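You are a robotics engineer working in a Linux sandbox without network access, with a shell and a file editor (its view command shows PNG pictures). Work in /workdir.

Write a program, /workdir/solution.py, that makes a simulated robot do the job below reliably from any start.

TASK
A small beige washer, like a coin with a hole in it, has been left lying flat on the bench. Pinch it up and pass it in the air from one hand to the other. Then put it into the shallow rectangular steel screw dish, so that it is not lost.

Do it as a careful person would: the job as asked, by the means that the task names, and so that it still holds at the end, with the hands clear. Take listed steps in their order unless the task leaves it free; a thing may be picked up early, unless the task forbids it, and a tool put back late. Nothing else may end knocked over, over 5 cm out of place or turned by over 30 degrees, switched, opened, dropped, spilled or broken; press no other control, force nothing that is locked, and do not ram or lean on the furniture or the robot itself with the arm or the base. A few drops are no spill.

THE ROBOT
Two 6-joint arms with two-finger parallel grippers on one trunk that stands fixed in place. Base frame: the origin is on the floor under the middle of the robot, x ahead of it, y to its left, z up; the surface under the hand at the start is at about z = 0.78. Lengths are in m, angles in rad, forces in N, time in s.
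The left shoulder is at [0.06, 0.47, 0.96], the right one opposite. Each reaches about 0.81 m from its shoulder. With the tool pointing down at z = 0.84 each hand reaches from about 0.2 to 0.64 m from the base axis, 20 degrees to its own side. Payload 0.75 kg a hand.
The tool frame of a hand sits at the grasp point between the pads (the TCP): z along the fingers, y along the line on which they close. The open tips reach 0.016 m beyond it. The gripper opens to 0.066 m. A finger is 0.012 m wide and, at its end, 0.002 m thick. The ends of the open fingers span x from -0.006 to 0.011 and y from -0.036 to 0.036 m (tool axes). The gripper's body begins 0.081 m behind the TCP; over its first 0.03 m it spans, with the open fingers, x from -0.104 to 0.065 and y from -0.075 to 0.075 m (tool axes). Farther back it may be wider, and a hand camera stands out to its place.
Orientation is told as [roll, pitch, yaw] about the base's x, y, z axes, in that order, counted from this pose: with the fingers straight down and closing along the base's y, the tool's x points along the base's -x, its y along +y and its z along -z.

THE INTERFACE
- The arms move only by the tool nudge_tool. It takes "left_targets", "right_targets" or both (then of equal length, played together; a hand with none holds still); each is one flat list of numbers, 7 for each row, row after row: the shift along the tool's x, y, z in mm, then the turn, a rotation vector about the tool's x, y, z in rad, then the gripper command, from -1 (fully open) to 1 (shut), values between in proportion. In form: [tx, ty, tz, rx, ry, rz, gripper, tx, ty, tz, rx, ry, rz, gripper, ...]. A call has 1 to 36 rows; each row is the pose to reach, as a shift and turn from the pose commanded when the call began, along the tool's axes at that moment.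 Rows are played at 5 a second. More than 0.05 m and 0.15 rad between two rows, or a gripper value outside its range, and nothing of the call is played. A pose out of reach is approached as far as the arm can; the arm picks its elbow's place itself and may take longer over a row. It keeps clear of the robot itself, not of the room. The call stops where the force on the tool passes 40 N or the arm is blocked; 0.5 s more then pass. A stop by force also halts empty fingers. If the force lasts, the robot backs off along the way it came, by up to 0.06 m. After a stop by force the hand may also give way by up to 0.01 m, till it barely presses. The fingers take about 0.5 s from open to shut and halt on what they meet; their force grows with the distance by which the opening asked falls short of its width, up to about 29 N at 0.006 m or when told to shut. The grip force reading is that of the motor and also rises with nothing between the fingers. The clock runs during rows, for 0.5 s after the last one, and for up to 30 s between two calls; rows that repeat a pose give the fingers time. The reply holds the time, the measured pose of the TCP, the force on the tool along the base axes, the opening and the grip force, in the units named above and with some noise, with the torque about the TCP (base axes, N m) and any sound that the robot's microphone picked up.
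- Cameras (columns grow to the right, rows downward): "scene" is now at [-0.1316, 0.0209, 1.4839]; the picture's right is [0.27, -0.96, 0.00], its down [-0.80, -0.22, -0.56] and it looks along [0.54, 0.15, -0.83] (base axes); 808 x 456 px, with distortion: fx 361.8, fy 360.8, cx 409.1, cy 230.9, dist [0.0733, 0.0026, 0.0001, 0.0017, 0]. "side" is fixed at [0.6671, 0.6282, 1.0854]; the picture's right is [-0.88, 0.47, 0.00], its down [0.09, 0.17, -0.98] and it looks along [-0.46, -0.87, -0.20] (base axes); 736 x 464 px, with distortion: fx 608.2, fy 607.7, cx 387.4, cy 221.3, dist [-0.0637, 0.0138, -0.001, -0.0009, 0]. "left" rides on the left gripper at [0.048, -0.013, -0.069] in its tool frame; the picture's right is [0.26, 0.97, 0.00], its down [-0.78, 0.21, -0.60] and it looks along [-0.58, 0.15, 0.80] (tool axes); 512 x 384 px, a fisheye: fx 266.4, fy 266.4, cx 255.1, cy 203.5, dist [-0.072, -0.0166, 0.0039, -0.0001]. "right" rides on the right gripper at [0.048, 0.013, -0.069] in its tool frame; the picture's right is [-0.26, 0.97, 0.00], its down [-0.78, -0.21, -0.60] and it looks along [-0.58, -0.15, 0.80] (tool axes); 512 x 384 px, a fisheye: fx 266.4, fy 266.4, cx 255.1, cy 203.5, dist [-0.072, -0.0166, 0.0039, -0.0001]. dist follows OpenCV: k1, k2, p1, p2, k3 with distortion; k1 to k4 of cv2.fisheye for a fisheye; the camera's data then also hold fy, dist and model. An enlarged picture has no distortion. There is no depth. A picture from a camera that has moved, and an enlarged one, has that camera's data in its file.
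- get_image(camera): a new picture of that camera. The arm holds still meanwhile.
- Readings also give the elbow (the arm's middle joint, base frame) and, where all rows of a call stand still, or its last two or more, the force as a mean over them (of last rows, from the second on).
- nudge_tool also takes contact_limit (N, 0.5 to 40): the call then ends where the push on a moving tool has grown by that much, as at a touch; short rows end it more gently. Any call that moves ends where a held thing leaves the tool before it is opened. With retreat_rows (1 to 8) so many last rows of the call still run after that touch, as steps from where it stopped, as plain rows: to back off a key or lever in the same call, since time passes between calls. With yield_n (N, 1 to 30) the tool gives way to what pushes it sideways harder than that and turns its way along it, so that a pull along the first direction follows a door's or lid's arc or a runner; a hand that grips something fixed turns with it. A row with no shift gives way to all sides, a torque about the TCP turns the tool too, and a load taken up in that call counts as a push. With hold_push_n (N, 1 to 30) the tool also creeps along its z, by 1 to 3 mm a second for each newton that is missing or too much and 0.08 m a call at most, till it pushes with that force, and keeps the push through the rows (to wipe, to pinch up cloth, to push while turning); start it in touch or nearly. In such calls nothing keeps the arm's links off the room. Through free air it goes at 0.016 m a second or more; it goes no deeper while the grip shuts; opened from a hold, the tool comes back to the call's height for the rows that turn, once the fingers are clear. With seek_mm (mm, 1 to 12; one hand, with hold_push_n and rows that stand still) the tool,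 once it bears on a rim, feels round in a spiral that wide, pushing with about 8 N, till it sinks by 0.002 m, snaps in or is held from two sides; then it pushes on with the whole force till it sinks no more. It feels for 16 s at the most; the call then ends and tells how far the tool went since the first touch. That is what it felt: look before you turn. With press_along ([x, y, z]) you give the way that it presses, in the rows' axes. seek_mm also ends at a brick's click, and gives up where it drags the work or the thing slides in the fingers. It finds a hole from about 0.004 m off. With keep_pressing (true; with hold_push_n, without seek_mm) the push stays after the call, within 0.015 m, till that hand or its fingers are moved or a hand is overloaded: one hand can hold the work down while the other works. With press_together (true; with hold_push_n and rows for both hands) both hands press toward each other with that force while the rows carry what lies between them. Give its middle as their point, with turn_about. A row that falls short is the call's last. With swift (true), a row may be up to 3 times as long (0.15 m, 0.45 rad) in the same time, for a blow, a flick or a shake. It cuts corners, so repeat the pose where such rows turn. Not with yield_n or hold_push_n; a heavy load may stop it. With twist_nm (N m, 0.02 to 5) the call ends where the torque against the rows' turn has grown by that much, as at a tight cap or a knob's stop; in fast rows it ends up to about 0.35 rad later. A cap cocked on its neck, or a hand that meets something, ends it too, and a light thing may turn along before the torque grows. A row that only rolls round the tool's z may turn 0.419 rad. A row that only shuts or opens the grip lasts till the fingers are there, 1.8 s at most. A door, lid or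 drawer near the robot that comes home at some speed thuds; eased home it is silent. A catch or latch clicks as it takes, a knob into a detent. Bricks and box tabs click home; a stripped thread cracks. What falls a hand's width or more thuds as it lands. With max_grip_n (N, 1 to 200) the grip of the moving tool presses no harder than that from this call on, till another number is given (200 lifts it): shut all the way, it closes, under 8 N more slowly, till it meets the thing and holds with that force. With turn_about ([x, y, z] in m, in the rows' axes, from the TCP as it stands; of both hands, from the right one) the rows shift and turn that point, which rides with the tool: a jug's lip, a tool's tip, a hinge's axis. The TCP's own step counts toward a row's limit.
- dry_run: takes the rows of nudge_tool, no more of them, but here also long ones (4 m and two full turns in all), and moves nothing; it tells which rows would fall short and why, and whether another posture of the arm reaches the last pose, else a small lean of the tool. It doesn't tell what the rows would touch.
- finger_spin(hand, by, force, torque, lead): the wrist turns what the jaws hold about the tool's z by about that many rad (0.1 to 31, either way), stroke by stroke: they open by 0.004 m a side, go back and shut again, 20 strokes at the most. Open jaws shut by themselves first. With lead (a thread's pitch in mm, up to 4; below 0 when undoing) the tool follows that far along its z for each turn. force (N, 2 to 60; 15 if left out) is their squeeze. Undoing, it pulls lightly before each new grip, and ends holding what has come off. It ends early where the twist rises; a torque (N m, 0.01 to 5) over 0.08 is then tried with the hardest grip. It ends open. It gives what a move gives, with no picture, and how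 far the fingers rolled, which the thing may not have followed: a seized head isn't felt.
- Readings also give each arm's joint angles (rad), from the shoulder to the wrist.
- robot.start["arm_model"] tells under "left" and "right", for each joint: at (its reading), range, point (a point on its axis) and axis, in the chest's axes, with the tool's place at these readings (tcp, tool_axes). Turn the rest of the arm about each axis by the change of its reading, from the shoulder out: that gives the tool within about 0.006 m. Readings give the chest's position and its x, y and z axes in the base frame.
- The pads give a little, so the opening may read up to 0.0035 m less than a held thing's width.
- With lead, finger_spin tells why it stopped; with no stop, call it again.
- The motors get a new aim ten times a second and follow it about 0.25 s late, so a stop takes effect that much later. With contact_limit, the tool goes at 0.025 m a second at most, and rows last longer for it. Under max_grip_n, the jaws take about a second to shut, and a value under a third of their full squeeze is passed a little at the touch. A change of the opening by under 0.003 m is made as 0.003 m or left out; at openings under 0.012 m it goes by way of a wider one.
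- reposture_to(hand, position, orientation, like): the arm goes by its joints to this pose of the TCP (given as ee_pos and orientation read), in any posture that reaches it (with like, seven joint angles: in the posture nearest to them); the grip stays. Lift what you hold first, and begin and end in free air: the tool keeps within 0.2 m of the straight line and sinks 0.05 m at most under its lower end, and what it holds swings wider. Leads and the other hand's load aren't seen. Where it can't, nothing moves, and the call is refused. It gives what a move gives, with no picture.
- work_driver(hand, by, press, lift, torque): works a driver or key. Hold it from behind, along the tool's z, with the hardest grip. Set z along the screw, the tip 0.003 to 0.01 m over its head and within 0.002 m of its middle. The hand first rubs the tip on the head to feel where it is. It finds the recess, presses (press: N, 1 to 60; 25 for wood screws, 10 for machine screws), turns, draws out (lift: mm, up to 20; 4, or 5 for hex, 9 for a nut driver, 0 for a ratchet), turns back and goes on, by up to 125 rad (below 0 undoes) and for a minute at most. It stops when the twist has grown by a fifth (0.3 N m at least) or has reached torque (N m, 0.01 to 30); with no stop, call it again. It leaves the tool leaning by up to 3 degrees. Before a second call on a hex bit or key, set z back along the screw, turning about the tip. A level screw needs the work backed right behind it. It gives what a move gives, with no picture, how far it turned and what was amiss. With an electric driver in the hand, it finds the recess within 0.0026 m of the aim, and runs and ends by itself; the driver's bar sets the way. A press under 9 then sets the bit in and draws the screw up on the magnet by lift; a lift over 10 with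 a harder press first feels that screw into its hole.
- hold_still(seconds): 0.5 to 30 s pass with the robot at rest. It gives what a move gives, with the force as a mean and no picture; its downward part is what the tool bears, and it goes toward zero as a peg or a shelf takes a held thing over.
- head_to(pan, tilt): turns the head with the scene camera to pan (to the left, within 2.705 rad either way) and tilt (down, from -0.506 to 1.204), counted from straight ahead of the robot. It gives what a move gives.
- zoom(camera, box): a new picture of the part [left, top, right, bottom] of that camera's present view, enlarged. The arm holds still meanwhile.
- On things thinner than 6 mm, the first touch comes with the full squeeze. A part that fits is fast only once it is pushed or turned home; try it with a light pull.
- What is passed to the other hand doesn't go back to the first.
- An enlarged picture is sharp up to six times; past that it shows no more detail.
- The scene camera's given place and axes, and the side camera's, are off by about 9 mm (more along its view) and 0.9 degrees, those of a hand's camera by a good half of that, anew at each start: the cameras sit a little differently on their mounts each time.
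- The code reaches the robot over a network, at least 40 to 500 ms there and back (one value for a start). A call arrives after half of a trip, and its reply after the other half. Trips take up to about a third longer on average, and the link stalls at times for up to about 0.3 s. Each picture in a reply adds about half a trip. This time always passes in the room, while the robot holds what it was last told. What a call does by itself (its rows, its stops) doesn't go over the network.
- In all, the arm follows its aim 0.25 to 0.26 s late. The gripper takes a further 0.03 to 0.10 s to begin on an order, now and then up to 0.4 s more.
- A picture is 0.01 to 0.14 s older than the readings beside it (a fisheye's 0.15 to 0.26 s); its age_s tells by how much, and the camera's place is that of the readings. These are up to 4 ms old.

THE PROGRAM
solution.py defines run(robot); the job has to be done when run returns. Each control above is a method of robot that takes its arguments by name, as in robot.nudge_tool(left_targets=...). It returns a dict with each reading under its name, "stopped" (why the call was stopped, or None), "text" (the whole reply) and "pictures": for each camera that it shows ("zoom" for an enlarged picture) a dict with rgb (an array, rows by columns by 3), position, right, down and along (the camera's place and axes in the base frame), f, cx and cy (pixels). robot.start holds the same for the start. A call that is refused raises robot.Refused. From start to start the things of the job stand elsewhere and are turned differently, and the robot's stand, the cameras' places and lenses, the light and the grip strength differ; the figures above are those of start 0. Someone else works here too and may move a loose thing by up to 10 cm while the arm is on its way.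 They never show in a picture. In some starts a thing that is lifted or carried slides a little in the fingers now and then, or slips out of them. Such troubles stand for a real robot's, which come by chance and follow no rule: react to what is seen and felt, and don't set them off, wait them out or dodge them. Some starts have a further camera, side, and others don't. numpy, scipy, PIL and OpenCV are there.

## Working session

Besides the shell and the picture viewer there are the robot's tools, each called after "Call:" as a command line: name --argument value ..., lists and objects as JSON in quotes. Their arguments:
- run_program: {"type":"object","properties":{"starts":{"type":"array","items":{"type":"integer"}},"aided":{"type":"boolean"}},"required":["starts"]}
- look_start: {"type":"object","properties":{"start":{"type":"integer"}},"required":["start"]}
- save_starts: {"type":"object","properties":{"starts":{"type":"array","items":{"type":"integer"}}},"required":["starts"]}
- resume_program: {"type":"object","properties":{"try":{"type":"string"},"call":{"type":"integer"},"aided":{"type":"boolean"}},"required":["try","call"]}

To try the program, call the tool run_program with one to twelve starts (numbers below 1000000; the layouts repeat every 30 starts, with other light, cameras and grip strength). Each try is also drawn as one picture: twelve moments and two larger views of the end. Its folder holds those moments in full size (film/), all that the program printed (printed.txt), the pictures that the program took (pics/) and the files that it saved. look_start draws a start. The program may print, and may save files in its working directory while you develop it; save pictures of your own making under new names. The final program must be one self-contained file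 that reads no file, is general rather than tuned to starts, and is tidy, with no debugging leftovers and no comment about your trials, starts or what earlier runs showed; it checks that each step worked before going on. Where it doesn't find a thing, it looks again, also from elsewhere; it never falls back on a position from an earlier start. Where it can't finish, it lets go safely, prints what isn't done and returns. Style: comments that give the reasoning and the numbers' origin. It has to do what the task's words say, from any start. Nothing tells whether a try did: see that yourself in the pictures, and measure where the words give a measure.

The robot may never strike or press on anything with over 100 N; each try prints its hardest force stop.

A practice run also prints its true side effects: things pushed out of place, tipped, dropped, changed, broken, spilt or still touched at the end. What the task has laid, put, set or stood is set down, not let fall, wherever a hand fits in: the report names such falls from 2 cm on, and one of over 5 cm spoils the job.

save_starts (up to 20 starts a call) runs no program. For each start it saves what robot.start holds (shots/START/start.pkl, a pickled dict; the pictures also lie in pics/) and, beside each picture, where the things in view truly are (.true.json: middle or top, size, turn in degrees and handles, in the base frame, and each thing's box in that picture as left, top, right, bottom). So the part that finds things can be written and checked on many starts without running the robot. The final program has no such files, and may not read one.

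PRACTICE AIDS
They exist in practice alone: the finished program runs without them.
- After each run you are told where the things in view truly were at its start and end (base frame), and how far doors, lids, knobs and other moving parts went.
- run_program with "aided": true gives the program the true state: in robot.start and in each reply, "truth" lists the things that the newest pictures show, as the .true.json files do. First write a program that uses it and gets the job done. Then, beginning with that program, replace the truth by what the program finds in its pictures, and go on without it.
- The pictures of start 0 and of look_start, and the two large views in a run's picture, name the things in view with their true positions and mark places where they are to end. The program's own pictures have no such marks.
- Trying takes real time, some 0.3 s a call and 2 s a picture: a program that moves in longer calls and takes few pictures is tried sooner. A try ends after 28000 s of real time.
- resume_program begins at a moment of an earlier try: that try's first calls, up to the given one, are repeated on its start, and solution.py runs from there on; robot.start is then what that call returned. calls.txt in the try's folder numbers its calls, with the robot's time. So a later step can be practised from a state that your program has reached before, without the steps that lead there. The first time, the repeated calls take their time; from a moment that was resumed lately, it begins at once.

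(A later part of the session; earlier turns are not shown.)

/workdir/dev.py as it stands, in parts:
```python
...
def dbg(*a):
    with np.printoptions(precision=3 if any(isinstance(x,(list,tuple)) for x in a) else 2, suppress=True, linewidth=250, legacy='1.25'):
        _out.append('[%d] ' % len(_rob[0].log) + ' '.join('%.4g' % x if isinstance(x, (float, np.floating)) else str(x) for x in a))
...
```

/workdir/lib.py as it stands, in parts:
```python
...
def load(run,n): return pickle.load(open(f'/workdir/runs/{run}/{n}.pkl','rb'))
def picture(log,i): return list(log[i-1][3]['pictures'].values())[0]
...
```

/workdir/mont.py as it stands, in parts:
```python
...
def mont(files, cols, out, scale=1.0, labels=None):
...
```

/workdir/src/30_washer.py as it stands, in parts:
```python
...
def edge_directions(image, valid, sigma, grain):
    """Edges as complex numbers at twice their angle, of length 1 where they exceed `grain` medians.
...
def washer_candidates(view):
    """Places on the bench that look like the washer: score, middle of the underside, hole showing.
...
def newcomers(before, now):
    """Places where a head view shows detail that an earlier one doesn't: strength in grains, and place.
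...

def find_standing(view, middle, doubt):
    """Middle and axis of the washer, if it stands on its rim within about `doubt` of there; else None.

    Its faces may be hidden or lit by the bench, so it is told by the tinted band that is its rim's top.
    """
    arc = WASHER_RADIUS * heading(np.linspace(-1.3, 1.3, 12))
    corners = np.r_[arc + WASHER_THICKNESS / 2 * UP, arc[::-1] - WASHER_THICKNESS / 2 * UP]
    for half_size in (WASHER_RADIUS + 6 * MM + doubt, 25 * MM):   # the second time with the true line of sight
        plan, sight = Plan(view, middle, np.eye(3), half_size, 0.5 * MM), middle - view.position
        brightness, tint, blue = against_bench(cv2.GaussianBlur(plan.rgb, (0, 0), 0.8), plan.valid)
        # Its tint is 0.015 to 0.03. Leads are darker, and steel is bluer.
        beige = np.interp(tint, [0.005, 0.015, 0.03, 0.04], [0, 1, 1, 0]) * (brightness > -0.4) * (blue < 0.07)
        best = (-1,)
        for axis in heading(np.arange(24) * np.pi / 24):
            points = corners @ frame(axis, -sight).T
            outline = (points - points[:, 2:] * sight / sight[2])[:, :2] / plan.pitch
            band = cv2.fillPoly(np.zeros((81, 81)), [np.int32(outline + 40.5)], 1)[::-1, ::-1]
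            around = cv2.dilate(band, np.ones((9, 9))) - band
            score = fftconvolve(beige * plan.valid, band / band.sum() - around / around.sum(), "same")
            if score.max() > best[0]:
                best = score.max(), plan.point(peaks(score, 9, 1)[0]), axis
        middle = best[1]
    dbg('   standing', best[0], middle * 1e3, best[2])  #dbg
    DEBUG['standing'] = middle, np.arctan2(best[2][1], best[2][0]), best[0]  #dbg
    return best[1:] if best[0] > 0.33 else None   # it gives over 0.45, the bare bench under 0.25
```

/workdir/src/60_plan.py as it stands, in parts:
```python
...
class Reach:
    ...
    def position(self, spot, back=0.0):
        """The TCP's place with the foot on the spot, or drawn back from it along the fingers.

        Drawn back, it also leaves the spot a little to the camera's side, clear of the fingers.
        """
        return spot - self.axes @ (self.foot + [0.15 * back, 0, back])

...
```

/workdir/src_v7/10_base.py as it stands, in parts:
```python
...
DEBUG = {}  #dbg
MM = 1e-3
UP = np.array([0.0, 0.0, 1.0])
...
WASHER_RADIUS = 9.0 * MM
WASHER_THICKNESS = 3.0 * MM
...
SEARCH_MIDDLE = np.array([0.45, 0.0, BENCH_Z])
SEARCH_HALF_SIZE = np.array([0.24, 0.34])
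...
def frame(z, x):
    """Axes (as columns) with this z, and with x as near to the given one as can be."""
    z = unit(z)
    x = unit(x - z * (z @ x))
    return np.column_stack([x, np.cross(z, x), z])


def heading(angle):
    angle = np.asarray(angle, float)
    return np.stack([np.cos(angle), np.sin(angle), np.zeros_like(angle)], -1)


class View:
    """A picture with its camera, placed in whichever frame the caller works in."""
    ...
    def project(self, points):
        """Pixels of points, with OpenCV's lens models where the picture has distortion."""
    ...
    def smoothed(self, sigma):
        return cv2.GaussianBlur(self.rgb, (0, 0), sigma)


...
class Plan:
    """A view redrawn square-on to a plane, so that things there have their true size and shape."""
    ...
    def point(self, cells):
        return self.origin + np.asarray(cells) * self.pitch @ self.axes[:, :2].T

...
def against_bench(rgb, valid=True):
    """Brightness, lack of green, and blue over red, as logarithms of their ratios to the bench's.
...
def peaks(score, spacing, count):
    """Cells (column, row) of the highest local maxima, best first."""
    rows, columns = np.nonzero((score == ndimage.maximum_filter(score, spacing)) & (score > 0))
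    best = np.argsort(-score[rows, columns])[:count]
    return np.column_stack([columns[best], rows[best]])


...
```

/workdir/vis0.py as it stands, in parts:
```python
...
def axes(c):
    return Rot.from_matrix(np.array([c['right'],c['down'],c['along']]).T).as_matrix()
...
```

```bash
cd /workdir && for s in 106 103 104 102; do echo "== $s"; grep -E 'held|landed|SETBACK|taken|lifted|survey|standing|beside|plans' runs/031_start$s/dbg.txt | sed -E 's/array//g; s/ +/ /g; s/([0-9]\.[0-9])[0-9]+/\1/g' | grep -v STOP | cut -c1-170; done
```

```text
== 106
[5] survey [(1.6, ([0.3, 0.1, 0.7 ]), True), (0.6, ([ 0.6, -0.0, 0.7 ]), False), (0.5, ([ 0.5, -0.0, 0.7 ]), False)] 0.8 [478.5 45. 794. ] 90
[5] plans [(0.7, 'left', ([285., 0.])), (1.6, 'right', ([ 60., -25.]))]
[29] landed miss [-0.2 -0.6 1.0] roll -0.4 z 0.7 lean 0
[34] lifted 0.0
[35] held (([-0.3, -0.0, -4.2]), ([ -0.2, -0.3 , -57.2]), ([-0.2 , -0.0, -0.1])) (45, 103)
[38] held (([-0.6, -0.0, -2.9 ]), ([ -0.2, -0.2, -57.2]), ([-0.3, -0.0, 1.2])) (71, 107)
[59] taken 0.0 0.0
[60] held (([ 1.3 , 0.0, -8.0]), ([ -0.1, 0.0, -57.2]), ([ 0.3, 0.0, -0.2])) (0, 55)
[65] held (([ 0.9, -0.0, -7.6]), ([ 0.6, -0.1, -57.2]), ([-0.3, -0.0, 0.4])) (0, 58)
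[69] held (([ 1.1, 0.0, -7.8 ]), ([ -0.0, -0.1, -57.2]), ([ 0.1, 0.0, -0.2])) (0, 57)
== 103
[5] survey [(1.5, ([ 0.3, -0.1 , 0.7 ]), True), (0.4, ([ 0.4, -0.0 , 0.7 ]), False), (0.4, ([ 0.2, -0.1, 0.7 ]), False)] 0.8 [447. 28.5 794. ] 91
[5] plans [(7.4, 'left', ([105., 30.])), (8.2, 'right', ([75., 10.]))]
[29] landed miss [-0.0 0.8 0.4] roll -1.3 z 0.7 lean 30
[34] lifted 0.0
[35] held (([-3.7, -0.0, -3.4 ]), ([ 28.7, -1.7, -49.5]), ([-0.7, -0.0, -0.7])) (64, 108)
[37] SETBACK the left arm didn't finish its move (stopped in row 18 (left hand): the held thing left the tool; the commanded pose is now the measured one)
[43] survey [(0.7, ([0.3, 0.0, 0.7 ]), None), (0.4, ([0.2, 0.2 , 0.7 ]), False), (0.4, ([0.5, 0.0, 0.7 ]), False)] 0.8 [447. 28.5 794. ] 91
[43] plans [(0.5, 'left', ([300., -10.])), (0.0, 'right', ([ 60., -10.]))]
[46] standing 0.4 [337. 29. 789.] [-0.6 0.7 0. ]
[48] standing 0.4 [339. 27. 789.] [-0.7 0.7 0. ]
[50] standing 0.3 [344. 28. 789.] [-0.7 0.6 0. ]
[57] beside [21.9 -5.2 2.8]
[60] SETBACK the washer stood on its rim, and has been pushed over
[65] survey [(0.7, ([0.3, 0.0, 0.7 ]), None), (0.4, ([0.2, 0.2 , 0.7 ]), False), (0.4, ([0.5, 0.0, 0.7 ]), False)] 0.8 [447. 28.5 794. ] 91
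[67] survey [(0.7, ([0.3, 0.0, 0.7 ]), None), (0.7, ([0.6, 0.2, 0.7 ]), False), (0.5, ([0.4, 0.0, 0.7 ]), True)] 0.8 [447. 28.5 794. ] 91
[69] survey [(0.7, ([0.3, 0.0, 0.7 ]), None), (0.7, ([0.6, 0.2, 0.7 ]), False), (0.5, ([0.6, 0.2, 0.7 ]), False)] 0.8 [447. 28.5 794. ] 91
[71] survey [(0.7, ([0.3, 0.0, 0.7 ]), None), (0.7, ([0.6, 0.2, 0.7 ]), False), (0.5, ([0.6, 0.2, 0.7 ]), False)] 0.8 [447. 28.5 794. ] 91
[74] survey [(0.7, ([0.3, 0.0, 0.7 ]), None), (0.7, ([0.6, 0.2, 0.7 ]), False), (0.5, ([0.6, 0.2, 0.7 ]), False)] 0.8 [447. 28.5 794. ] 91
[76] survey [(0.7, ([0.3, 0.0, 0.7 ]), None), (0.7, ([0.6, 0.2, 0.7 ]), False), (0.5, ([0.6, 0.2, 0.7 ]), False)] 0.8 [447. 28.5 794. ] 91
[78] survey [(0.7, ([0.3, 0.0, 0.7 ]), None), (0.7, ([0.6, 0.2, 0.7 ]), False), (0.5, ([0.6, 0.2, 0.7 ]), False)] 0.8 [447. 28.5 794. ] 91
[79] plans [(3.3, 'left', ([345., -25.]))]
[82] SETBACK the washer is no longer where it was
[86] survey [(0.7, ([0.3, 0.0, 0.7 ]), None), (0.4, ([ 0.6, -0.0, 0.7 ]), False), (0.4, ([ 0.4, -0.0 , 0.7 ]), False)] 0.8 [447. 28.5 794. ] 91
[88] survey [(0.7, ([0.3, 0.0, 0.7 ]), None), (0.5, ([0.4, 0.0, 0.7 ]), True), (0.4, ([ 0.6, -0.0, 0.7 ]), False)] 0.8 [447. 28.5 794. ] 91
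[90] survey [(0.7, ([0.3, 0.0, 0.7 ]), None), (0.5, ([0.4, 0.0, 0.7 ]), True), (0.4, ([ 0.6, -0.0, 0.7 ]), False)] 0.8 [447. 28.5 794. ] 91
[92] survey [(0.7, ([0.3, 0.0, 0.7 ]), None), (0.5, ([0.4, 0.0, 0.7 ]), True), (0.4, ([ 0.6, -0.0, 0.7 ]), False)] 0.8 [447. 28.5 794. ] 91
[95] survey [(0.7, ([0.3, 0.0, 0.7 ]), None), (0.5, ([0.2, 0.0, 0.7 ]), False), (0.5, ([0.4, 0.0, 0.7 ]), True)] 0.8 [447. 28.5 794. ] 91
[97] survey [(0.7, ([0.3, 0.0, 0.7 ]), None), (0.5, ([0.2, 0.0, 0.7 ]), False), (0.5, ([0.4, 0.0, 0.7 ]), True)] 0.8 [447. 28.5 794. ] 91
[99] survey [(0.7, ([0.3, 0.0, 0.7 ]), None), (0.5, ([0.2, 0.0, 0.7 ]), False), (0.5, ([0.4, 0.0, 0.7 ]), True)] 0.8 [447. 28.5 794. ] 91
[100] plans [(0.5, 'left', ([300., -10.])), (0.0, 'right', ([ 30., -10.]))]
[103] standing 0.5 [338. 29.5 789. ] [-0.6 0.7 0. ]
[105] standing 0.4 [343. 31. 789.] [-0.7 0.6 0. ]
[107] standing 0.4 [339.5 23. 789. ] [-0.7 0.7 0. ]
[111] beside [18.1 -0.7 2.5]
[114] SETBACK the washer stood on its rim, and has been pushed over
[119] survey [(1.6, ([ 0.3, -0.0, 0.7 ]), True), (0.7, ([ 0.3, -0.0, 0.7 ]), None), (0.4, ([0.5, 0.0, 0.7 ]), False)] 0.8 [447. 28.5 794. ] 91
[119] plans [(0.5, 'left', ([300., -10.])), (0.0, 'right', ([ 60., -10.]))]
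[131] landed miss [-1.6 0.8 0.7] roll -0.0 z 0.7 lean -10
[136] SETBACK the fingers shut on nothing, or on more than the washer
[141] survey [(1.4, ([ 0.3, -0.0, 0.7 ]), True), (0.7, ([ 0.3, -0.0, 0.7 ]), None), (0.4, ([0.2, 0.2 , 0.7 ]), False)] 0.8 [447. 28.5 794. ] 91
[141] plans [(0.5, 'left', ([300., -10.])), (0.1, 'right', ([ 30., -10.]))]
[154] landed miss [-1.3 1.0 0.7] roll 0.0 z 0.7 lean -10
[159] lifted 0.0
[160] held (([-1.1, 0.1, -2.8]), ([ -9.4, -0.3, -56.5]), ([-1.1 , 0.1, 0.0])) (72, 93)
[161] SETBACK the right arm didn't finish its move (stopped in row 11 (right hand): the held thing left the tool; the commanded pose is now the measured one)
[167] survey [(1.4, ([0.3, 0.0, 0.7 ]), True), (0.7, ([0.3, 0.0, 0.7 ]), None), (0.4, ([0.5, 0.0, 0.7 ]), False)] 0.9 [447. 28.5 794. ] 91
[167] plans [(0.3, 'left', ([300., -5.])), (0.1, 'right', ([ 60., -10.]))]
[178] landed miss [-1.9 0.1 0.6] roll -0.3 z 0.7 lean -10
[183] lifted 0.0
[184] held (([-1.4, 0.0, -2.4 ]), ([ -9.4, 0.2, -56.5]), ([-0.8, 0.0, 0.3])) (60, 89)
[187] SETBACK the right arm didn't finish its move (stopped in row 6 (right hand): the held thing left the tool; the commanded pose is now the measured one)
[194] survey [(1.4, ([0.3 , 0.0, 0.7 ]), True), (0.7, ([0.3, 0.0, 0.7 ]), None), (0.4, ([0.2, 0.2 , 0.7 ]), False)] 0.8 [447. 28.5 794. ] 91
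[194] plans [(0.2, 'left', ([255., 0.])), (0.4, 'right', ([ 60., -10.]))]
[203] landed miss [-0.6 -0.3 1.3 ] roll -0.1 z 0.7 lean 0
[208] lifted 0.0
[209] held (([-0.9, 0.0, -4.3]), ([ -0.0, 0.2, -57.2]), ([-0.4, 0.0, -0.0])) (72, 93)
[212] held (([-0.7, -0.0, -4.3]), ([ -0.2, 0.1, -57.2]), ([ 0.2, -0.0, -0.0])) (71, 100)
[227] taken 0.0 0.0
[228] held (([-0.6, 0.0, -9.2]), ([ 0.4, 0.1, -57.2]), ([-0.3, 0.0, -0.8])) (0, 46)
[233] held (([-0.9, 0.0, -9.1]), ([ 0.6, 0.1, -57.2]), ([-0.3, -0.0, 0.1])) (0, 60)
[237] held (([-0.8, 0.0, -9.0]), ([ 0.8, 0.3, -57.2]), ([0.1, 0.0, 0.0])) (0, 52)
== 104
[5] survey [(1.4, ([0.3, 0.0 , 0.7 ]), True), (0.4, ([ 0.6, -0.0, 0.7 ]), False), (0.4, ([0.5, 0.0, 0.7 ]), False)] 0.9 [430.5 36. 794. ] 90
[5] plans [(0.2, 'left', ([315., 0.])), (0.0, 'right', ([ 60., -10.]))]
[28] landed miss [-0.7 1.0 0.4] roll 1.1 z 0.7 lean -10
[33] lifted 0.0
[34] held (([ 0.9, 0.1, -3.0]), ([ -9.8, 0.2, -56.4]), ([ 0.3, 0.1, -0.3])) (72, 91)
[35] SETBACK the right arm didn't finish its move (stopped in row 19 (right hand): the held thing left the tool; the commanded pose is now the measured one)
[41] survey [(1.3, ([0.2 , 0.1, 0.7 ]), True), (0.7, ([0.2, 0.1, 0.7 ]), None), (0.5, ([0.5, 0.0 , 0.7 ]), False)] 0.9 [430.5 36. 794. ] 89
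[41] plans [(0.2, 'left', ([255., 0.])), (1.3, 'right', ([ 60., -20.]))]
[54] landed miss [-0.1 -1.2 1.0] roll 0.5 z 0.7 lean 0
[59] lifted 0.0
[60] held (([ 0.0, -0.0 , -4.2 ]), ([ -0.1, -0.2, -57.2]), ([ 0.0, -0.0 , -0.1])) (71, 88)
[64] held (([ 0.1, -0.0, -4.1]), ([ -0.1, -0.5, -57.2]), ([ 0.0, -0.0, 0.0])) (71, 107)
[81] taken 0.0 0.0
[82] held (([-1.3, -0.0, -8.0 ]), ([ 1.5, 0.3, -57.2]), ([-0.4, -0.0, -0.1])) (0, 41)
[87] held (([-0.9, 0.0, -7.8]), ([ 9.9, 2.2, -56.3]), ([0.3, 0.1, 0.2 ])) (0, 64)
[91] held (([-0.8, 0.0, -7.9]), ([ 10.3, 2.1, -56.3]), ([ 0.0, 0.0, -0.0])) (0, 57)
== 102
[5] survey [(1.5, ([ 0.3, -0.1, 0.7 ]), True), (0.5, ([ 0.6 , -0.1, 0.7 ]), False), (0.5, ([ 0.5, -0.0, 0.7 ]), False)] 0.8 [460.5 -49.5 794. ] 90
[5] plans [(22.9, 'left', ([285., -40.])), (6.0, 'right', ([75., 15.]))]
[27] landed miss [-2.8 0.8 1.3] roll -0.1 z 0.7 lean 15
[32] landed miss [-1.5 0.6 1.1] roll -0.1 z 0.7 lean 15
[37] lifted 0.0
[38] held (([-3.6, 0.1, -4.1]), ([ 15.9, -0.5, -55.0]), ([-0.0, 0.1, -0.2])) (60, 113)
[41] held (([-3.4 , 0.1, -3.8]), ([ 16.2, 0.0, -54.9]), ([0.2, 0.0, 0.3])) (54, 120)
[56] taken 0.0 0.0
[57] held (([-0.3, -0.0, -8.8]), ([ -0.7, -0.5, -57.2]), ([-0.5, -0.0, -1.0])) (0, 56)
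[62] held (([-0.5, -0.0, -8.7]), ([ -0.3 , -0.4, -57.2]), ([-0.2, 0.0, 0.1])) (0, 60)
[65] held (([ 0.1, -0.0, -9.2]), ([ -0.9, -0.1, -57.2]), ([ 0.7 , -0.0, -0.5])) (0, 48)
```

```bash
cd /workdir && cat > t_slip.py <<'E'
import glob,re,pickle,numpy as np,os
from scipy.spatial.transform import Rotation as R
FD=np.diag([-1.,1,-1]); np.set_printoptions(precision=1,suppress=True,linewidth=200)
rows=[]
for d in sorted(glob.glob('runs/0*')):
    if not os.path.exists(d+'/dbg.txt') or int(d[5:8])<14: continue
    L=open(d+'/dbg.txt').read().split('\n'); prev=None; phase=None; lean=None
    for l in L:
        m=re.match(r'\[(\d+)\]\s+(.*)',l)
        if not m: continue
        n,t=int(m[1]),m[2]
        if t.startswith('landed') and 'lean' in t: lean=float(t.split('lean')[1])
        if t.startswith('lifted'): phase='pick'; prev=None
        if t.startswith('taken'):
            if prev is not None and phase=='pick': rows.append((d[5:],phase,lean,first,'ok'))
            phase='take'; prev=None
        if t.startswith('held ('):
            v=[np.array([float(x) for x in s.split(',')]) for s in re.findall(r'\[([^\]]*)\]',t)]
            if prev is None: first=v[0]
            elif np.abs(v[0]-prev).max()>1.15: print('slid',d[5:],n,phase,prev,'->',v[0],v[0]-prev,v[1])
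            prev=v[0]
        if t.startswith('down at') and prev is not None: rows.append((d[5:],phase,lean,first,'ok')); prev=None
        if t.startswith('SETBACK') and ('left the tool' in t or "isn't in the" in t):
            rows.append((d[5:],phase,lean,first if prev is not None else None,'SLIP %d %s'%(n,re.findall(r'row \d+',t)))); prev=None
        if t.startswith('SETBACK drop'): prev=None
for r in rows:
    if r[4]!='ok': print(r)
pk=[r for r in rows if r[1]=='pick' and r[3] is not None]
for lo,hi in ((-41,-19),(-19,-7),(-7,7),(7,19),(19,41)):
    s=[r for r in pk if r[2] is not None and lo<r[2]<=hi]; print('lean',lo,hi,len(s),sum(r[4]!='ok' for r in s))
for lo,hi in ((0,2),(2,2.6),(2.6,3.1),(3.1,3.6),(3.6,4.1),(4.1,9)):
    s=[r for r in pk if lo<-r[3][2]<=hi]; print('depth',lo,hi,len(s),sum(r[4]!='ok' for r in s))
s=[r for r in rows if r[1]=='take']; print('take',len(s),sum(r[4]!='ok' for r in s))
E
python3 t_slip.py
```

```text
slid 014_start17 59 take [-0.7 -0.  -9.6] -> [ 0.9 -0.1 -5.7] [ 1.6 -0.   3.9] [ -1.3  -0.1 -57.3]
slid 015_start19 71 take [ 1.1 -0.  -9. ] -> [ 2.2 -0.1 -7.8] [ 1.1 -0.   1.2] [ -1.4   0.1 -57.3]
slid 016_start29 82 pick [ 4.7 -1.6 -4.4] -> [ 6.6 -1.7 -5.5] [ 1.9 -0.  -1.1] [-33.   -1.4 -46.8]
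slid 017_start37 39 pick [-0.3  0.2 -3.3] -> [ 2.8  0.1 -3.3] [ 3.1 -0.1  0.1] [ -9.4  -3.  -56.4]
slid 018_start20 112 pick [ 3.  -0.1 -2.3] -> [ 3.5  0.  -0.4] [0.5 0.1 1.9] [-28.6   0.3 -49.6]
slid 019_start35 38 pick [-0.6  0.  -3.2] -> [-3.5  0.1 -2.8] [-2.9  0.1  0.4] [ -7.8  -0.6 -56.8]
slid 019_start36 37 pick [-0.9 -0.  -3.5] -> [ 1.3  0.  -3.3] [2.2 0.1 0.1] [ -4.3   0.6 -57.1]
slid 019_start40 41 pick [ 2.8  0.2 -2.5] -> [ 6.4  0.2 -4.5] [ 3.6  0.  -2. ] [-22.5  -0.2 -52.7]
slid 019_start49 36 pick [-2.   0.1 -3.5] -> [ 0.1  0.1 -3.1] [2.1 0.1 0.4] [ 15.4   0.3 -55.2]
slid 020_start10 61 take [-0.3 -0.  -7.4] -> [-0.1 -0.2 -4.9] [ 0.1 -0.2  2.5] [ -7.6  -0.4 -56.8]
slid 021_start25 60 pick [-0.4 -0.1 -3.5] -> [-1.2 -0.  -2.2] [-0.8  0.   1.3] [ -5.4   0.1 -57. ]
slid 021_start25 85 take [ 0.6  0.1 -7.5] -> [-1.2 -0.  -6.5] [-1.7 -0.1  1. ] [  0.7  -0.2 -57.3]
slid 022_start8 94 pick [ 3.   0.1 -3. ] -> [ 1.4  0.  -1.2] [-1.6 -0.1  1.8] [-19.1  -0.1 -54. ]
slid 025_start52 59 take [-1.  -0.6 -6.7] -> [-0.1  0.1 -8.1] [ 1.   0.6 -1.4] [  0.1  -0.1 -57.3]
slid 025_start53 83 take [ 0.7  0.  -8.9] -> [ 1.2 -0.  -7.7] [ 0.5 -0.   1.2] [ -0.6   0.  -57.3]
slid 027_start19 190 pick [ 2.2 -0.  -3.1] -> [ 2.5 -0.1 -1.8] [ 0.2 -0.   1.3] [-15.3   0.2 -55.2]
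slid 027_start19 213 take [ 0.4  0.  -8.6] -> [-1.1  0.1 -6.7] [-1.4  0.   1.9] [ -0.1   0.1 -57.3]
slid 028_start27 55 pick [-5.5  0.1 -1.3] -> [-4.2  0.1 -3.3] [ 1.2 -0.  -2. ] [ 28.2   1.3 -49.8]
slid 028_start5 39 pick [-1.3  0.1 -3.6] -> [-3.9  0.1 -3.4] [-2.6  0.1  0.3] [ 11.6   2.7 -56. ]
slid 028_start5 136 pick [-1.2  0.  -3.2] -> [ 1.1  0.1 -3.6] [ 2.3  0.1 -0.3] [ -3.2  -0.1 -57.2]
slid 029_start21 118 take [ 3.5  0.1 -8.4] -> [ 4.6  0.1 -6.2] [1.1 0.  2.2] [ -0.4   0.1 -57.3]
slid 029_start22 78 pick [-1.9 -0.  -3.9] -> [-1.9 -0.  -2.3] [-0.1  0.   1.6] [  5.4  -0.5 -57. ]
slid 029_start22 105 take [-0.4 -0.  -7.6] -> [-0.9  0.  -4.6] [-0.5  0.1  3. ] [  0.4  -0.5 -57.3]
slid 031_start106 38 pick [-0.3 -0.  -4.2] -> [-0.6 -0.  -3. ] [-0.3 -0.   1.2] [ -0.3  -0.3 -57.3]
('014_start10', 'pick', -35.0, None, 'SLIP 36 []')
('015_start5', 'pick', 0.0, array([ 0.2,  0.1, -3.9]), "SLIP 36 ['row 9']")
('016_start18', 'pick', -10.0, array([-0.4, -0.1, -3.1]), "SLIP 35 ['row 10']")
('016_start29', 'pick', -35.0, array([ 4.5, -1.6, -4.1]), 'SLIP 95 []')
('017_start43', 'pick', -40.0, array([ 3.2, -0.1, -2.8]), "SLIP 47 ['row 4']")
('018_start16', 'pick', 30.0, array([-2.2,  0.2, -3.1]), "SLIP 34 ['row 14']")
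('018_start20', 'pick', -35.0, array([ 0.2, -0.1, -4. ]), "SLIP 78 ['row 10']")
('019_start44', 'pick', 5.0, array([-1.4,  0.2, -4.2]), "SLIP 47 ['row 5']")
('021_start10', 'pick', -25.0, array([ 1.7,  0.1, -1.9]), "SLIP 83 ['row 31']")
('021_start25', 'pick', -40.0, array([ 3.8,  0.1, -2.5]), "SLIP 35 ['row 7']")
('022_start8', 'pick', -25.0, array([ 0.3,  0. , -2.4]), "SLIP 36 ['row 15']")
('022_start8', 'pick', -25.0, array([ 2.,  0., -2.]), "SLIP 65 ['row 12']")
('023_start8', 'pick', -25.0, array([ 0.9,  0. , -2.1]), "SLIP 36 ['row 15']")
('023_start8', 'pick', -20.0, array([ 0.2,  0.1, -2.1]), "SLIP 99 ['row 21']")
('027_start5', 'pick', 0.0, array([-0.1,  0. , -3.9]), "SLIP 84 ['row 13']")
('028_start15', 'pick', -15.0, array([ 1.5, -0. , -2.7]), "SLIP 111 ['row 13']")
('031_start103', 'pick', 30.0, array([-3.8, -0. , -3.5]), "SLIP 37 ['row 18']")
('031_start103', 'pick', -10.0, array([-1.2,  0.1, -2.9]), "SLIP 161 ['row 11']")
('031_start103', 'pick', -10.0, array([-1.4,  0.1, -2.5]), "SLIP 187 ['row 6']")
('031_start104', 'pick', -10.0, array([ 0.9,  0.1, -3. ]), "SLIP 35 ['row 19']")
lean -41 -19 15 9
lean -19 -7 25 5
lean -7 7 37 3
lean 7 19 7 0
lean 19 41 6 2
depth 0 2 3 2
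depth 2 2.6 14 5
depth 2.6 3.1 13 4
depth 3.1 3.6 25 3
depth 3.6 4.1 15 3
depth 4.1 9 20 2
take 64 0
```

```bash
cd /workdir && cat > t_106.py <<'E'
from lib import *
import json
def pic(run,name):
    d=json.load(open(f'runs/{run}/pics/{name}.json')); d['rgb']=cv2.imread(f'runs/{run}/pics/{name}.png')[...,::-1]; return d
if __name__=='__main__':
    R='030_start106'
    print(json.load(open(f'runs/{R}/pics/143_zoom.json')))
    first=View(pic(R,'006_zoom'))
    for n in ('083_zoom','120_zoom','163_zoom','210_zoom'):
        v=View(pic(R,n)); print(n,[(round(s,1),(p*1e3).round()[:2]) for s,p in newcomers(first,v)],[(round(s,2),(p*1e3).round()[:2]) for s,p,h in washer_candidates(v)])
    for n in ('125_left','127_left','130_left','133_right','136_right','138_right','179_right'):
        v=View(pic(R,n)); print(n,[(round(s,2),(p*1e3).round()[:2]) for s,p,h in washer_candidates(v)])
E
python3 t_106.py 2>&1 | sed -E 's/np.float[0-9]+//g; s/array//g'; cat t_st.py | head -40; cat showstand.py
```

```text
{'position': [0.3545, 0.0342, 0.9257], 'right': [-0.0389, 0.9892, 0.1413], 'down': [0.3398, -0.1198, 0.9328], 'along': [0.9396, 0.0843, -0.3315], 'f': 613.1, 'cx': 300.8, 'cy': 608.5, 'age_s': 0.219}
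083_zoom [((96.2), ([374.,  68.])), ((3.3), ([334., 118.])), ((2.6), ([ 652., -235.]))] [((1.6), ([379.,  70.])), ((0.65), ([665., -57.])), ((0.51), ([601., 101.])), ((0.5), ([561., -96.]))]
120_zoom [((93.0), ([486.,  55.])), ((9.4), ([506.,   1.])), ((3.2), ([334., 118.]))] [((0.63), ([664., -57.])), ((0.53), ([488.,  51.])), ((0.51), ([601., 101.])), ((0.5), ([605., 136.]))]
163_zoom [((118.9), ([519.,  -7.])), ((86.5), ([488.,  51.])), ((72.0), ([473., -11.]))] [((0.62), ([664., -58.])), ((0.55), ([491.,  48.])), ((0.54), ([561., -96.])), ((0.51), ([601., 101.]))]
210_zoom [((118.7), ([519.,  -6.])), ((85.5), ([488.,  80.])), ((3.4), ([343.,  89.]))] [((0.66), ([664., -57.])), ((0.51), ([601., 101.])), ((0.51), ([606., 136.])), ((0.51), ([297., 250.]))]
125_left [((0.67), ([571.,  -6.])), ((0.62), ([674., -59.])), ((0.57), ([603., 107.])), ((0.56), ([484., -14.]))]
127_left [((0.56), ([476., -38.])), ((0.51), ([654.,  16.])), ((0.51), ([609.,  91.])), ((0.48), ([ 643., -162.]))]
130_left [((0.61), ([595., 166.])), ((0.59), ([309., 329.])), ((0.56), ([286., 256.])), ((0.56), ([520.,  87.]))]
133_right [((0.59), ([533.,   2.])), ((0.52), ([476.,   1.])), ((0.48), ([337.,  42.])), ((0.47), ([ 600., -242.]))]
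136_right [((0.53), ([ 586., -242.])), ((0.42), ([ 600., -170.])), ((0.41), ([ 435., -151.])), ((0.37), ([ 592., -261.]))]
138_right [((0.5), ([629., -35.])), ((0.43), ([660., 184.])), ((0.4), ([534.,  84.])), ((0.4), ([ 680., -127.]))]
179_right [((0.91), ([505.,  44.])), ((0.52), ([ 599., -240.])), ((0.46), ([322., 207.])), ((0.46), ([337.,  42.]))]
from lib import *
src=open('src/30_washer.py').read(); fn=src[src.index('def find_standing'):]
C=[]
neg={('024_start0',48),('024_start0',50),('026_start0',94),('027_start8',48)}|{('024_start12',n) for n in (50,150,152,154,172,174,176,191,193,195)}
for run in [d[5:] for d in sorted(glob.glob('runs/02[467]*'))]:
    L=load(run,'log')
    for n,k,a in load(run,'cases'):
        if k=='standing': C.append(((run,n) in neg,View(picture(L,n),a[0],a[1]),a[2],a[3]))
for rng,br,bl in (('[0, 0.015, 0.03, 0.045]',-0.7,0.07),('[0, 0.015, 0.03, 0.045]',-0.7,0.05),('[0, 0.015, 0.03, 0.045]',-0.4,0.07),('[0.005, 0.015, 0.03, 0.04]',-0.4,0.07),('[0, 0.02, 0.03, 0.045]',-0.4,0.07)):
    exec(fn.replace('[0, 0.015, 0.03, 0.045]',rng).replace('> -0.7','> %g'%br).replace('< 0.07)','< %g)'%bl))
    S=[]
    for ng,v,m,d in C: find_standing(v,m,d); S.append(DEBUG['standing'][2])
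    S=np.array(S); N=np.array([c[0] for c in C]); print(rng,br,bl,np.sort(S[~N])[:8],np.sort(S[N])[::-1])
from lib import *
ims=[];lab=[]
for run in sys.argv[1:]:
    L=load(run,'log')
    for n,k,a in load(run,'cases'):
        if k=='standing':
            v=View(picture(L,n),a[0],a[1]); t=time.time(); find_standing(v,a[2],a[3]); t=time.time()-t
            m,ang,s=DEBUG['standing']; im=np.ascontiguousarray(v.picture['rgb'][...,::-1]).copy()
            t_=np.linspace(0,6.28,30)[:,None]
            for sd,col in((-1,(0,0,255)),(1,(255,0,0))):
                for p in v.project(m+WASHER_RADIUS*(np.cos(t_)*heading(ang+np.pi/2)+np.sin(t_)*UP)+sd*1.5*MM*heading(ang)): cv2.circle(im,tuple(int(x) for x in np.round(np.clip(p,-9,2000))),1,col,-1)
            ims.append(cv2.resize(im,(190,190),interpolation=cv2.INTER_AREA)); lab.append('%s %d %.2f %.1fs'%(run[-4:],n,s,t))
mont(ims,8,'v/a.png',1,lab)
```

```bash
cd /workdir && cat > t_col.py <<'E'
from t_106 import *
R='030_start106'
def chans(rgb):
    log=np.log(rgb+10); return np.stack([log.mean(-1), log @ np.float32([0.5, -1, 0.5]), log[..., 2] - log[..., 0]],-1)
def ref(v):
    p=Plan(v,SEARCH_MIDDLE,np.eye(3),SEARCH_HALF_SIZE,3*MM); c=chans(p.rgb); lit=p.valid&(c[...,0]>=np.median(c[...,0][p.valid])); return np.median(c[lit],0)
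np.set_printoptions(precision=3)
for n in ('000_right','108_right','133_right','179_right','233_right'): print(n,ref(View(pic(R,n))))
r=ref(View(pic(R,'179_right')))
rows=[]
for n in ('143_zoom','182_zoom','184_zoom','193_zoom','216_zoom','087_zoom'):
    v=View(pic(R,n)); c=chans(v.smoothed(1.5))-r
    im=[v.picture['rgb'][...,::-1], cv2.applyColorMap(np.uint8(np.clip((c[...,1]+0.02)/0.08,0,1)*255),cv2.COLORMAP_JET), cv2.applyColorMap(np.uint8(np.clip((c[...,2]+0.1)/0.3,0,1)*255),cv2.COLORMAP_JET)]
    rows.append(np.vstack([cv2.resize(np.ascontiguousarray(i),(230,230),interpolation=cv2.INTER_AREA) for i in im]))
cv2.imwrite('v/a.png',np.hstack(rows))
E
python3 t_col.py
```

```text
000_right [ 4.853 -0.071 -0.256]
108_right [ 4.993 -0.067 -0.247]
133_right [ 4.937 -0.064 -0.247]
179_right [ 4.898 -0.068 -0.255]
233_right [ 4.997 -0.063 -0.247]
```

View /workdir/v/a.png

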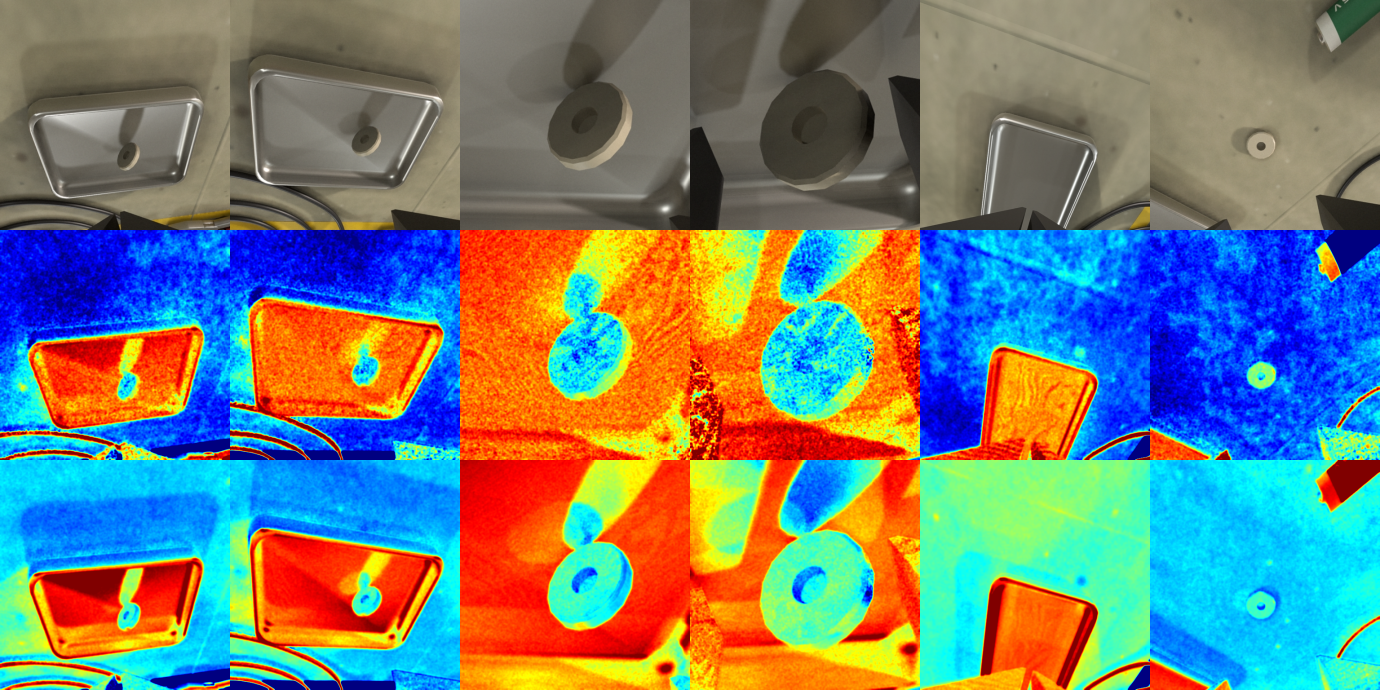

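```bash
cd /workdir && cat > t_st2.py <<'E'
from t_106 import *
src=open('src/30_washer.py').read(); fn=src[src.index('def find_standing'):]
def chans(rgb):
    log=np.log(rgb+10); return np.stack([log.mean(-1), log @ np.float32([0.5, -1, 0.5]), log[..., 2] - log[..., 0]],-1)
def ref(v):
    p=Plan(v,SEARCH_MIDDLE,np.eye(3),SEARCH_HALF_SIZE,3*MM); c=chans(p.rgb); lit=p.valid&(c[...,0]>=np.median(c[...,0][p.valid])); return np.median(c[lit],0)
C=[]
neg={('024_start0',48),('024_start0',50),('026_start0',94),('027_start8',48)}|{('024_start12',n) for n in (50,150,152,154,172,174,176,191,193,195)}
for run in [d[5:] for d in sorted(glob.glob('runs/02[4678]*')+glob.glob('runs/031*'))]:
    L=load(run,'log'); S=load(run,'start')
    for n,k,a in load(run,'cases'):
        if k=='standing': C.append(((run,n) in neg,View(picture(L,n),a[0],a[1]),a[2],a[3],ref(View(S['pictures'][L[n-1][2]['camera']])),run[:3]+run[9:]+' %d'%n))
R='030_start106'; r=ref(View(pic(R,'000_right')))
for n,d,uv in (('143_zoom',45,(127,156)),('182_zoom',45,(137,140)),('184_zoom',20,(130,125)),('187_zoom',10,(128,122)),('193_zoom',10,(126,130)),('216_zoom',45,(120,150))):
    v=View(pic(R,n)); ray=v.axes@np.r_[(np.array(uv)/230*v.size-v.centre)/v.focal,1]; m=v.position+ray*(0.792-v.position[2])/ray[2]
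    C.append((n[0]=='2',v,m+[0.003,-0.004,0],d*MM,r,n))
def show(name):
    ims=[];lab=[];S=[]
    for ng,v,m,d,r,l in C:
        globals()['REF']=r; find_standing(v,m,d); mm,ang,s=DEBUG['standing']; S.append(s)
        if l.endswith('zoom'):
            im=np.ascontiguousarray(v.picture['rgb'][...,::-1]).copy(); t_=np.linspace(0,6.28,30)[:,None]
            for sd,col in((-1,(0,0,255)),(1,(255,0,0))):
                for p in v.project(mm+WASHER_RADIUS*(np.cos(t_)*heading(ang+np.pi/2)+np.sin(t_)*UP)+sd*1.5*MM*heading(ang)): cv2.circle(im,tuple(int(x) for x in np.round(np.clip(p,-9,2000))),2,col,-1)
            ims.append(cv2.resize(im,(220,220),interpolation=cv2.INTER_AREA))
    S=np.array(S); N=np.array([c[0] for c in C]); print(name,'pos',np.sort(S[:-6][~N[:-6]])[:10],'neg',np.sort(S[N])[::-1][:6],'dish',S[-6:])
    return np.hstack(ims)
out=[show('local')]
exec(fn.replace("        # Its tint","        tint,blue=np.moveaxis(chans(cv2.GaussianBlur(plan.rgb, (0, 0), 0.8))-REF,-1,0)[1:]\n        # Its tint"))
out.append(show('wide'))
exec(fn.replace("        # Its tint","        if np.median((chans(plan.rgb)-REF)[...,2][plan.valid&(brightness>-0.05)])>0.06: tint,blue=np.moveaxis(chans(cv2.GaussianBlur(plan.rgb, (0, 0), 0.8))-REF,-1,0)[1:]\n        # Its tint").replace('blue < 0.07','blue < 0.05'))
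out.append(show('mixed'))
cv2.imwrite('v/a.png',np.vstack(out))
E
python3 t_st2.py
```

```text
local pos [0.38 0.41 0.41 0.42 0.46 0.46 0.46 0.46 0.47 0.5 ] neg [0.58 0.57 0.55 0.55 0.45 0.43] dish [0.6  0.08 0.11 0.1  0.25 0.45]
wide pos [0.34 0.38 0.39 0.39 0.4  0.4  0.4  0.41 0.51 0.51] neg [0.65 0.63 0.62 0.58 0.56 0.55] dish [0.72 0.7  0.73 0.68 0.49 0.51]
mixed pos [0.38 0.39 0.41 0.42 0.46 0.46 0.46 0.46 0.47 0.5 ] neg [0.58 0.57 0.55 0.55 0.46 0.43] dish [0.18 0.65 0.68 0.66 0.27 0.46]
```

View /workdir/v/a.png

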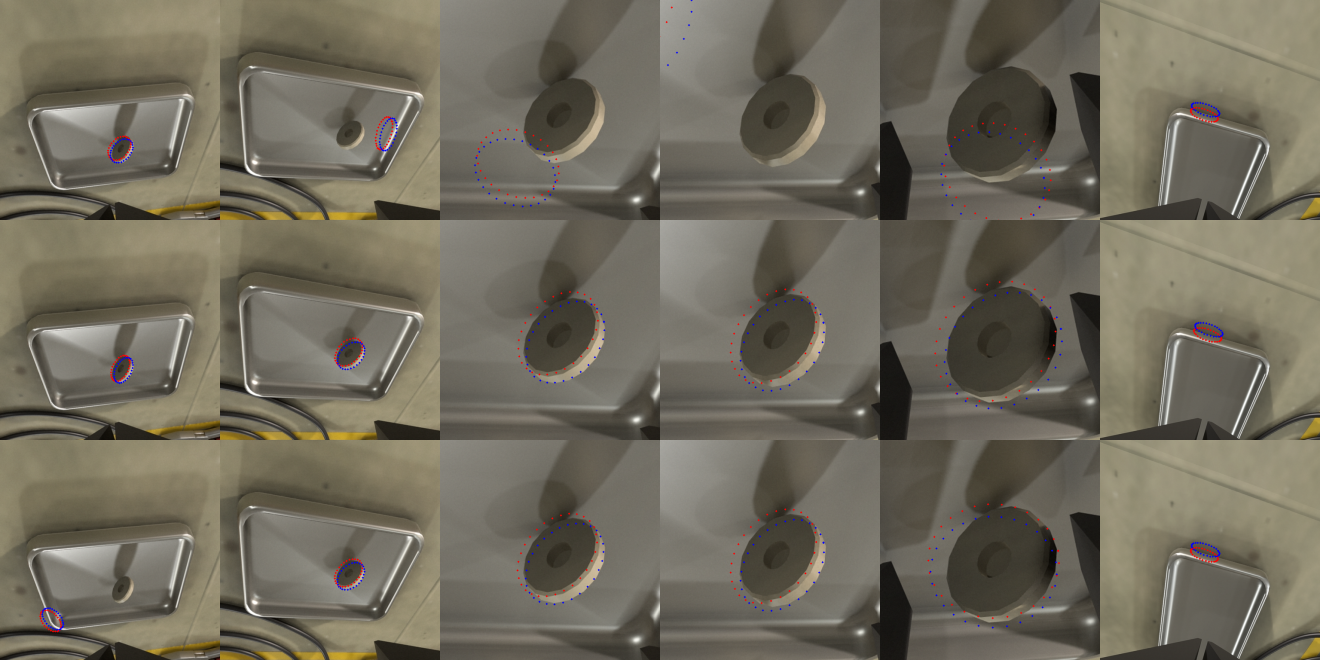

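```bash
cd /workdir && python3 showstand.py 031_start103 && sed -n '/^\[46\]/,/^\[61\]/p' runs/031_start103/dbg.txt | cut -c1-200
```

```text
[46]    standing 0.4581 [337.  29. 789.] [-0.61  0.79  0.  ]
[46]   travel right [0.0, 0.1, 0.2, 0.3, 0.5] ends 0 0 [ 1.094  0.771  1.032 -0.001  1.165  0.003]
[47]   move right err mrad [ 2.795 -0.374  9.19  -2.61  -4.652 -2.701] tip [-1.688 -0.898 -2.62 ] F [-7.9, -16.0, 1.8]
[48]    standing 0.4611 [339.  27. 789.] [-0.71  0.71  0.  ]
[49]   move right err mrad [ 3.462  8.11  -5.972  4.658 15.505  2.611] tip [-3.78  -0.972 -3.508] F [2.0, 3.9, 5.5]
[50]    standing 0.3821 [344.  28. 789.] [-0.79  0.61  0.  ]
[51]   move right err mrad [ 5.371  2.389 -6.667 -3.62  -3.496  7.512] tip [-1.091  3.334  0.925] F [-11.3, -21.0, 2.8]
[52]   move right err mrad [-0.     2.143 -0.    -0.    -0.    -0.   ] tip [ 2.207  0.96  -0.235] F [-9.4, -17.4, 2.1]
[53]   move right err mrad [-0.     3.558 -0.    -0.    -0.    -0.   ] tip [ 1.974  1.026 -1.006] F [-12.2, -20.6, 1.7]
[54]   move right err mrad [-0.    -0.845 -0.    -0.    -0.    -0.   ] tip [3.461 2.29  3.193] F [-13.0, -23.8, 6.1]
[55]   move right err mrad [ -0.    -13.927  -0.     -0.     -0.     -0.   ] tip [ 4.753  4.66  11.264] F [-9.2, -15.9, 13.4]
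[56]   move right err mrad [ -0.    -26.068  -0.     -0.     -0.     -0.   ] tip [ 6.094  7.218 19.298] F [-7.6, -12.3, 18.8]
[57] beside [21.91 -5.2   2.82]
[60] SETBACK the washer stood on its rim, and has been pushed over
[61]   move right err mrad [ 0.    35.246 -7.681  0.     8.606  0.   ] tip [-11.417   1.962 -18.514] F [-0.4, -3.3, -8.7]
```

View /workdir/v/a.png

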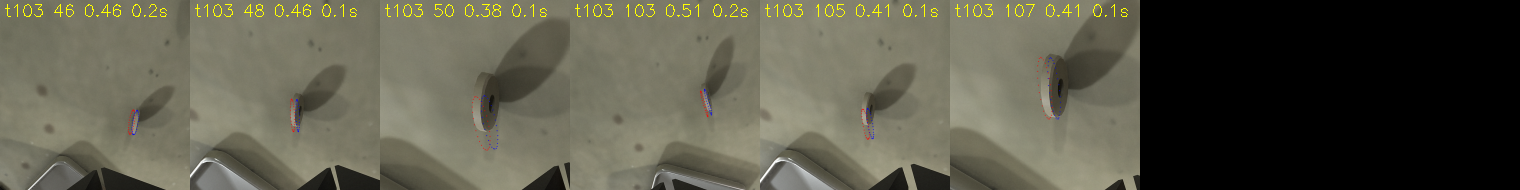

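```bash
cd /workdir && cat > t_st3.py <<'E'
exec(open('t_st2.py').read().split('def show')[0])
FN='''
def find_standing(view, middle, doubt):
    circle = WASHER_RADIUS * heading(np.linspace(-np.pi, np.pi, 49))
    faces = np.array([circle + WASHER_THICKNESS / 2 * UP, circle - WASHER_THICKNESS / 2 * UP])
    for half_size in (WASHER_RADIUS + 6 * MM + doubt, 25 * MM):   # the second time with the true line of sight
        plan, sight = Plan(view, middle, np.eye(3), half_size, 0.5 * MM), middle - view.position
        brightness, tint, blue = against_bench(cv2.GaussianBlur(plan.rgb, (0, 0), 0.8), plan.valid)
        if WIDE: tint,blue=np.moveaxis(chans(cv2.GaussianBlur(plan.rgb, (0, 0), 0.8))-REF,-1,0)[1:]
        beige = np.interp(tint, [0.005, 0.015, 0.03, 0.04], [0, 1, 1, 0]) * (brightness > -0.4) * (blue < 0.07)
        edges = edge_directions(plan.grey, plan.valid, 0.9, GRAIN)
        best = (-1,)
        for axis in heading(np.arange(24) * np.pi / 24):
            points = faces @ frame(axis, -sight).T
            front, back = np.int32(16 * (40 - (points - points[..., 2:] * sight / sight[2])[..., :2] / plan.pitch))
            band, whole = (cv2.fillPoly(np.zeros((81, 81)), [outline], 1, shift=4) for outline in
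                           (np.r_[front[14:35], back[34:13:-1]], cv2.convexHull(np.r_[front, back])))
            around = cv2.dilate(band, np.ones((9, 9))) - band
            down, right = np.gradient(cv2.GaussianBlur(whole, (0, 0), 0.8))
            outline = np.hypot(right, down) * np.exp(-2j * np.arctan2(down, right))
            a=fftconvolve(beige * plan.valid, band / band.sum() - around / around.sum(), "same"); b=fftconvolve(edges, outline / np.abs(outline).sum(), "same").real
            score = COMB
            if score.max() > best[0]:
                c=peaks(score, 9, 1)[0]
                best = score.max(), plan.point(c), axis, a[c[1],c[0]], b[c[1],c[0]]
        middle = best[1]
    DEBUG['standing'] = middle, np.arctan2(best[2][1], best[2][0]), best[0], best[3], best[4]
'''
def show(comb,grain,draw):
    exec(FN.replace('COMB',comb).replace('GRAIN',str(grain)),globals())
    ims=[];lab=[];S=[]
    for ng,v,m,d,r,l in C:
        globals().update(REF=r,WIDE=l.endswith('zoom')); find_standing(v,m,d); mm,ang,s,a,b=DEBUG['standing']; S.append(s)
        im=np.ascontiguousarray(v.picture['rgb'][...,::-1]).copy(); t_=np.linspace(0,6.28,24)[:,None]
        u=v.project(mm); k=int(20*MM*v.focal[0]/np.linalg.norm(mm-v.position)); im=cv2.resize(cv2.getRectSubPix(im,(2*k,2*k),(float(u[0]),float(u[1]))),(126,126),interpolation=cv2.INTER_AREA)
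        for sd,col in((-1,(0,0,255)),(1,(255,0,0))):
            for p in v.project(mm+WASHER_RADIUS*(np.cos(t_)*heading(ang+np.pi/2)+np.sin(t_)*UP)+sd*1.5*MM*heading(ang)):
                x,y=np.clip(np.round((p-u+k)*63/k),0,125).astype(int); im[y,x]=col
        ims.append(im); lab.append('%s%.2f %.2f'%('N'*ng,a,b))
    S=np.array(S); N=np.array([c[0] for c in C]); print(comb,grain,'pos',np.sort(S[~N])[:10],'neg',np.sort(S[N])[::-1][:15])
    if draw: mont(ims,11,'v/a.png',1,lab)
if __name__=='__main__':
    show('a+b',4,1); show('a+b',2,0)
E
python3 t_st3.py
```

```text
a+b 4 pos [0.67 0.67 0.69 0.7  0.72 0.73 0.74 0.76 0.78 0.8 ] neg [0.88 0.82 0.77 0.75 0.67 0.67 0.66 0.65 0.62 0.58 0.55 0.5  0.49 0.46 0.43]
a+b 2 pos [0.71 0.74 0.74 0.75 0.77 0.78 0.8  0.81 0.83 0.83] neg [0.93 0.89 0.8  0.79 0.72 0.71 0.71 0.68 0.67 0.66 0.61 0.61 0.59 0.55 0.49]
```

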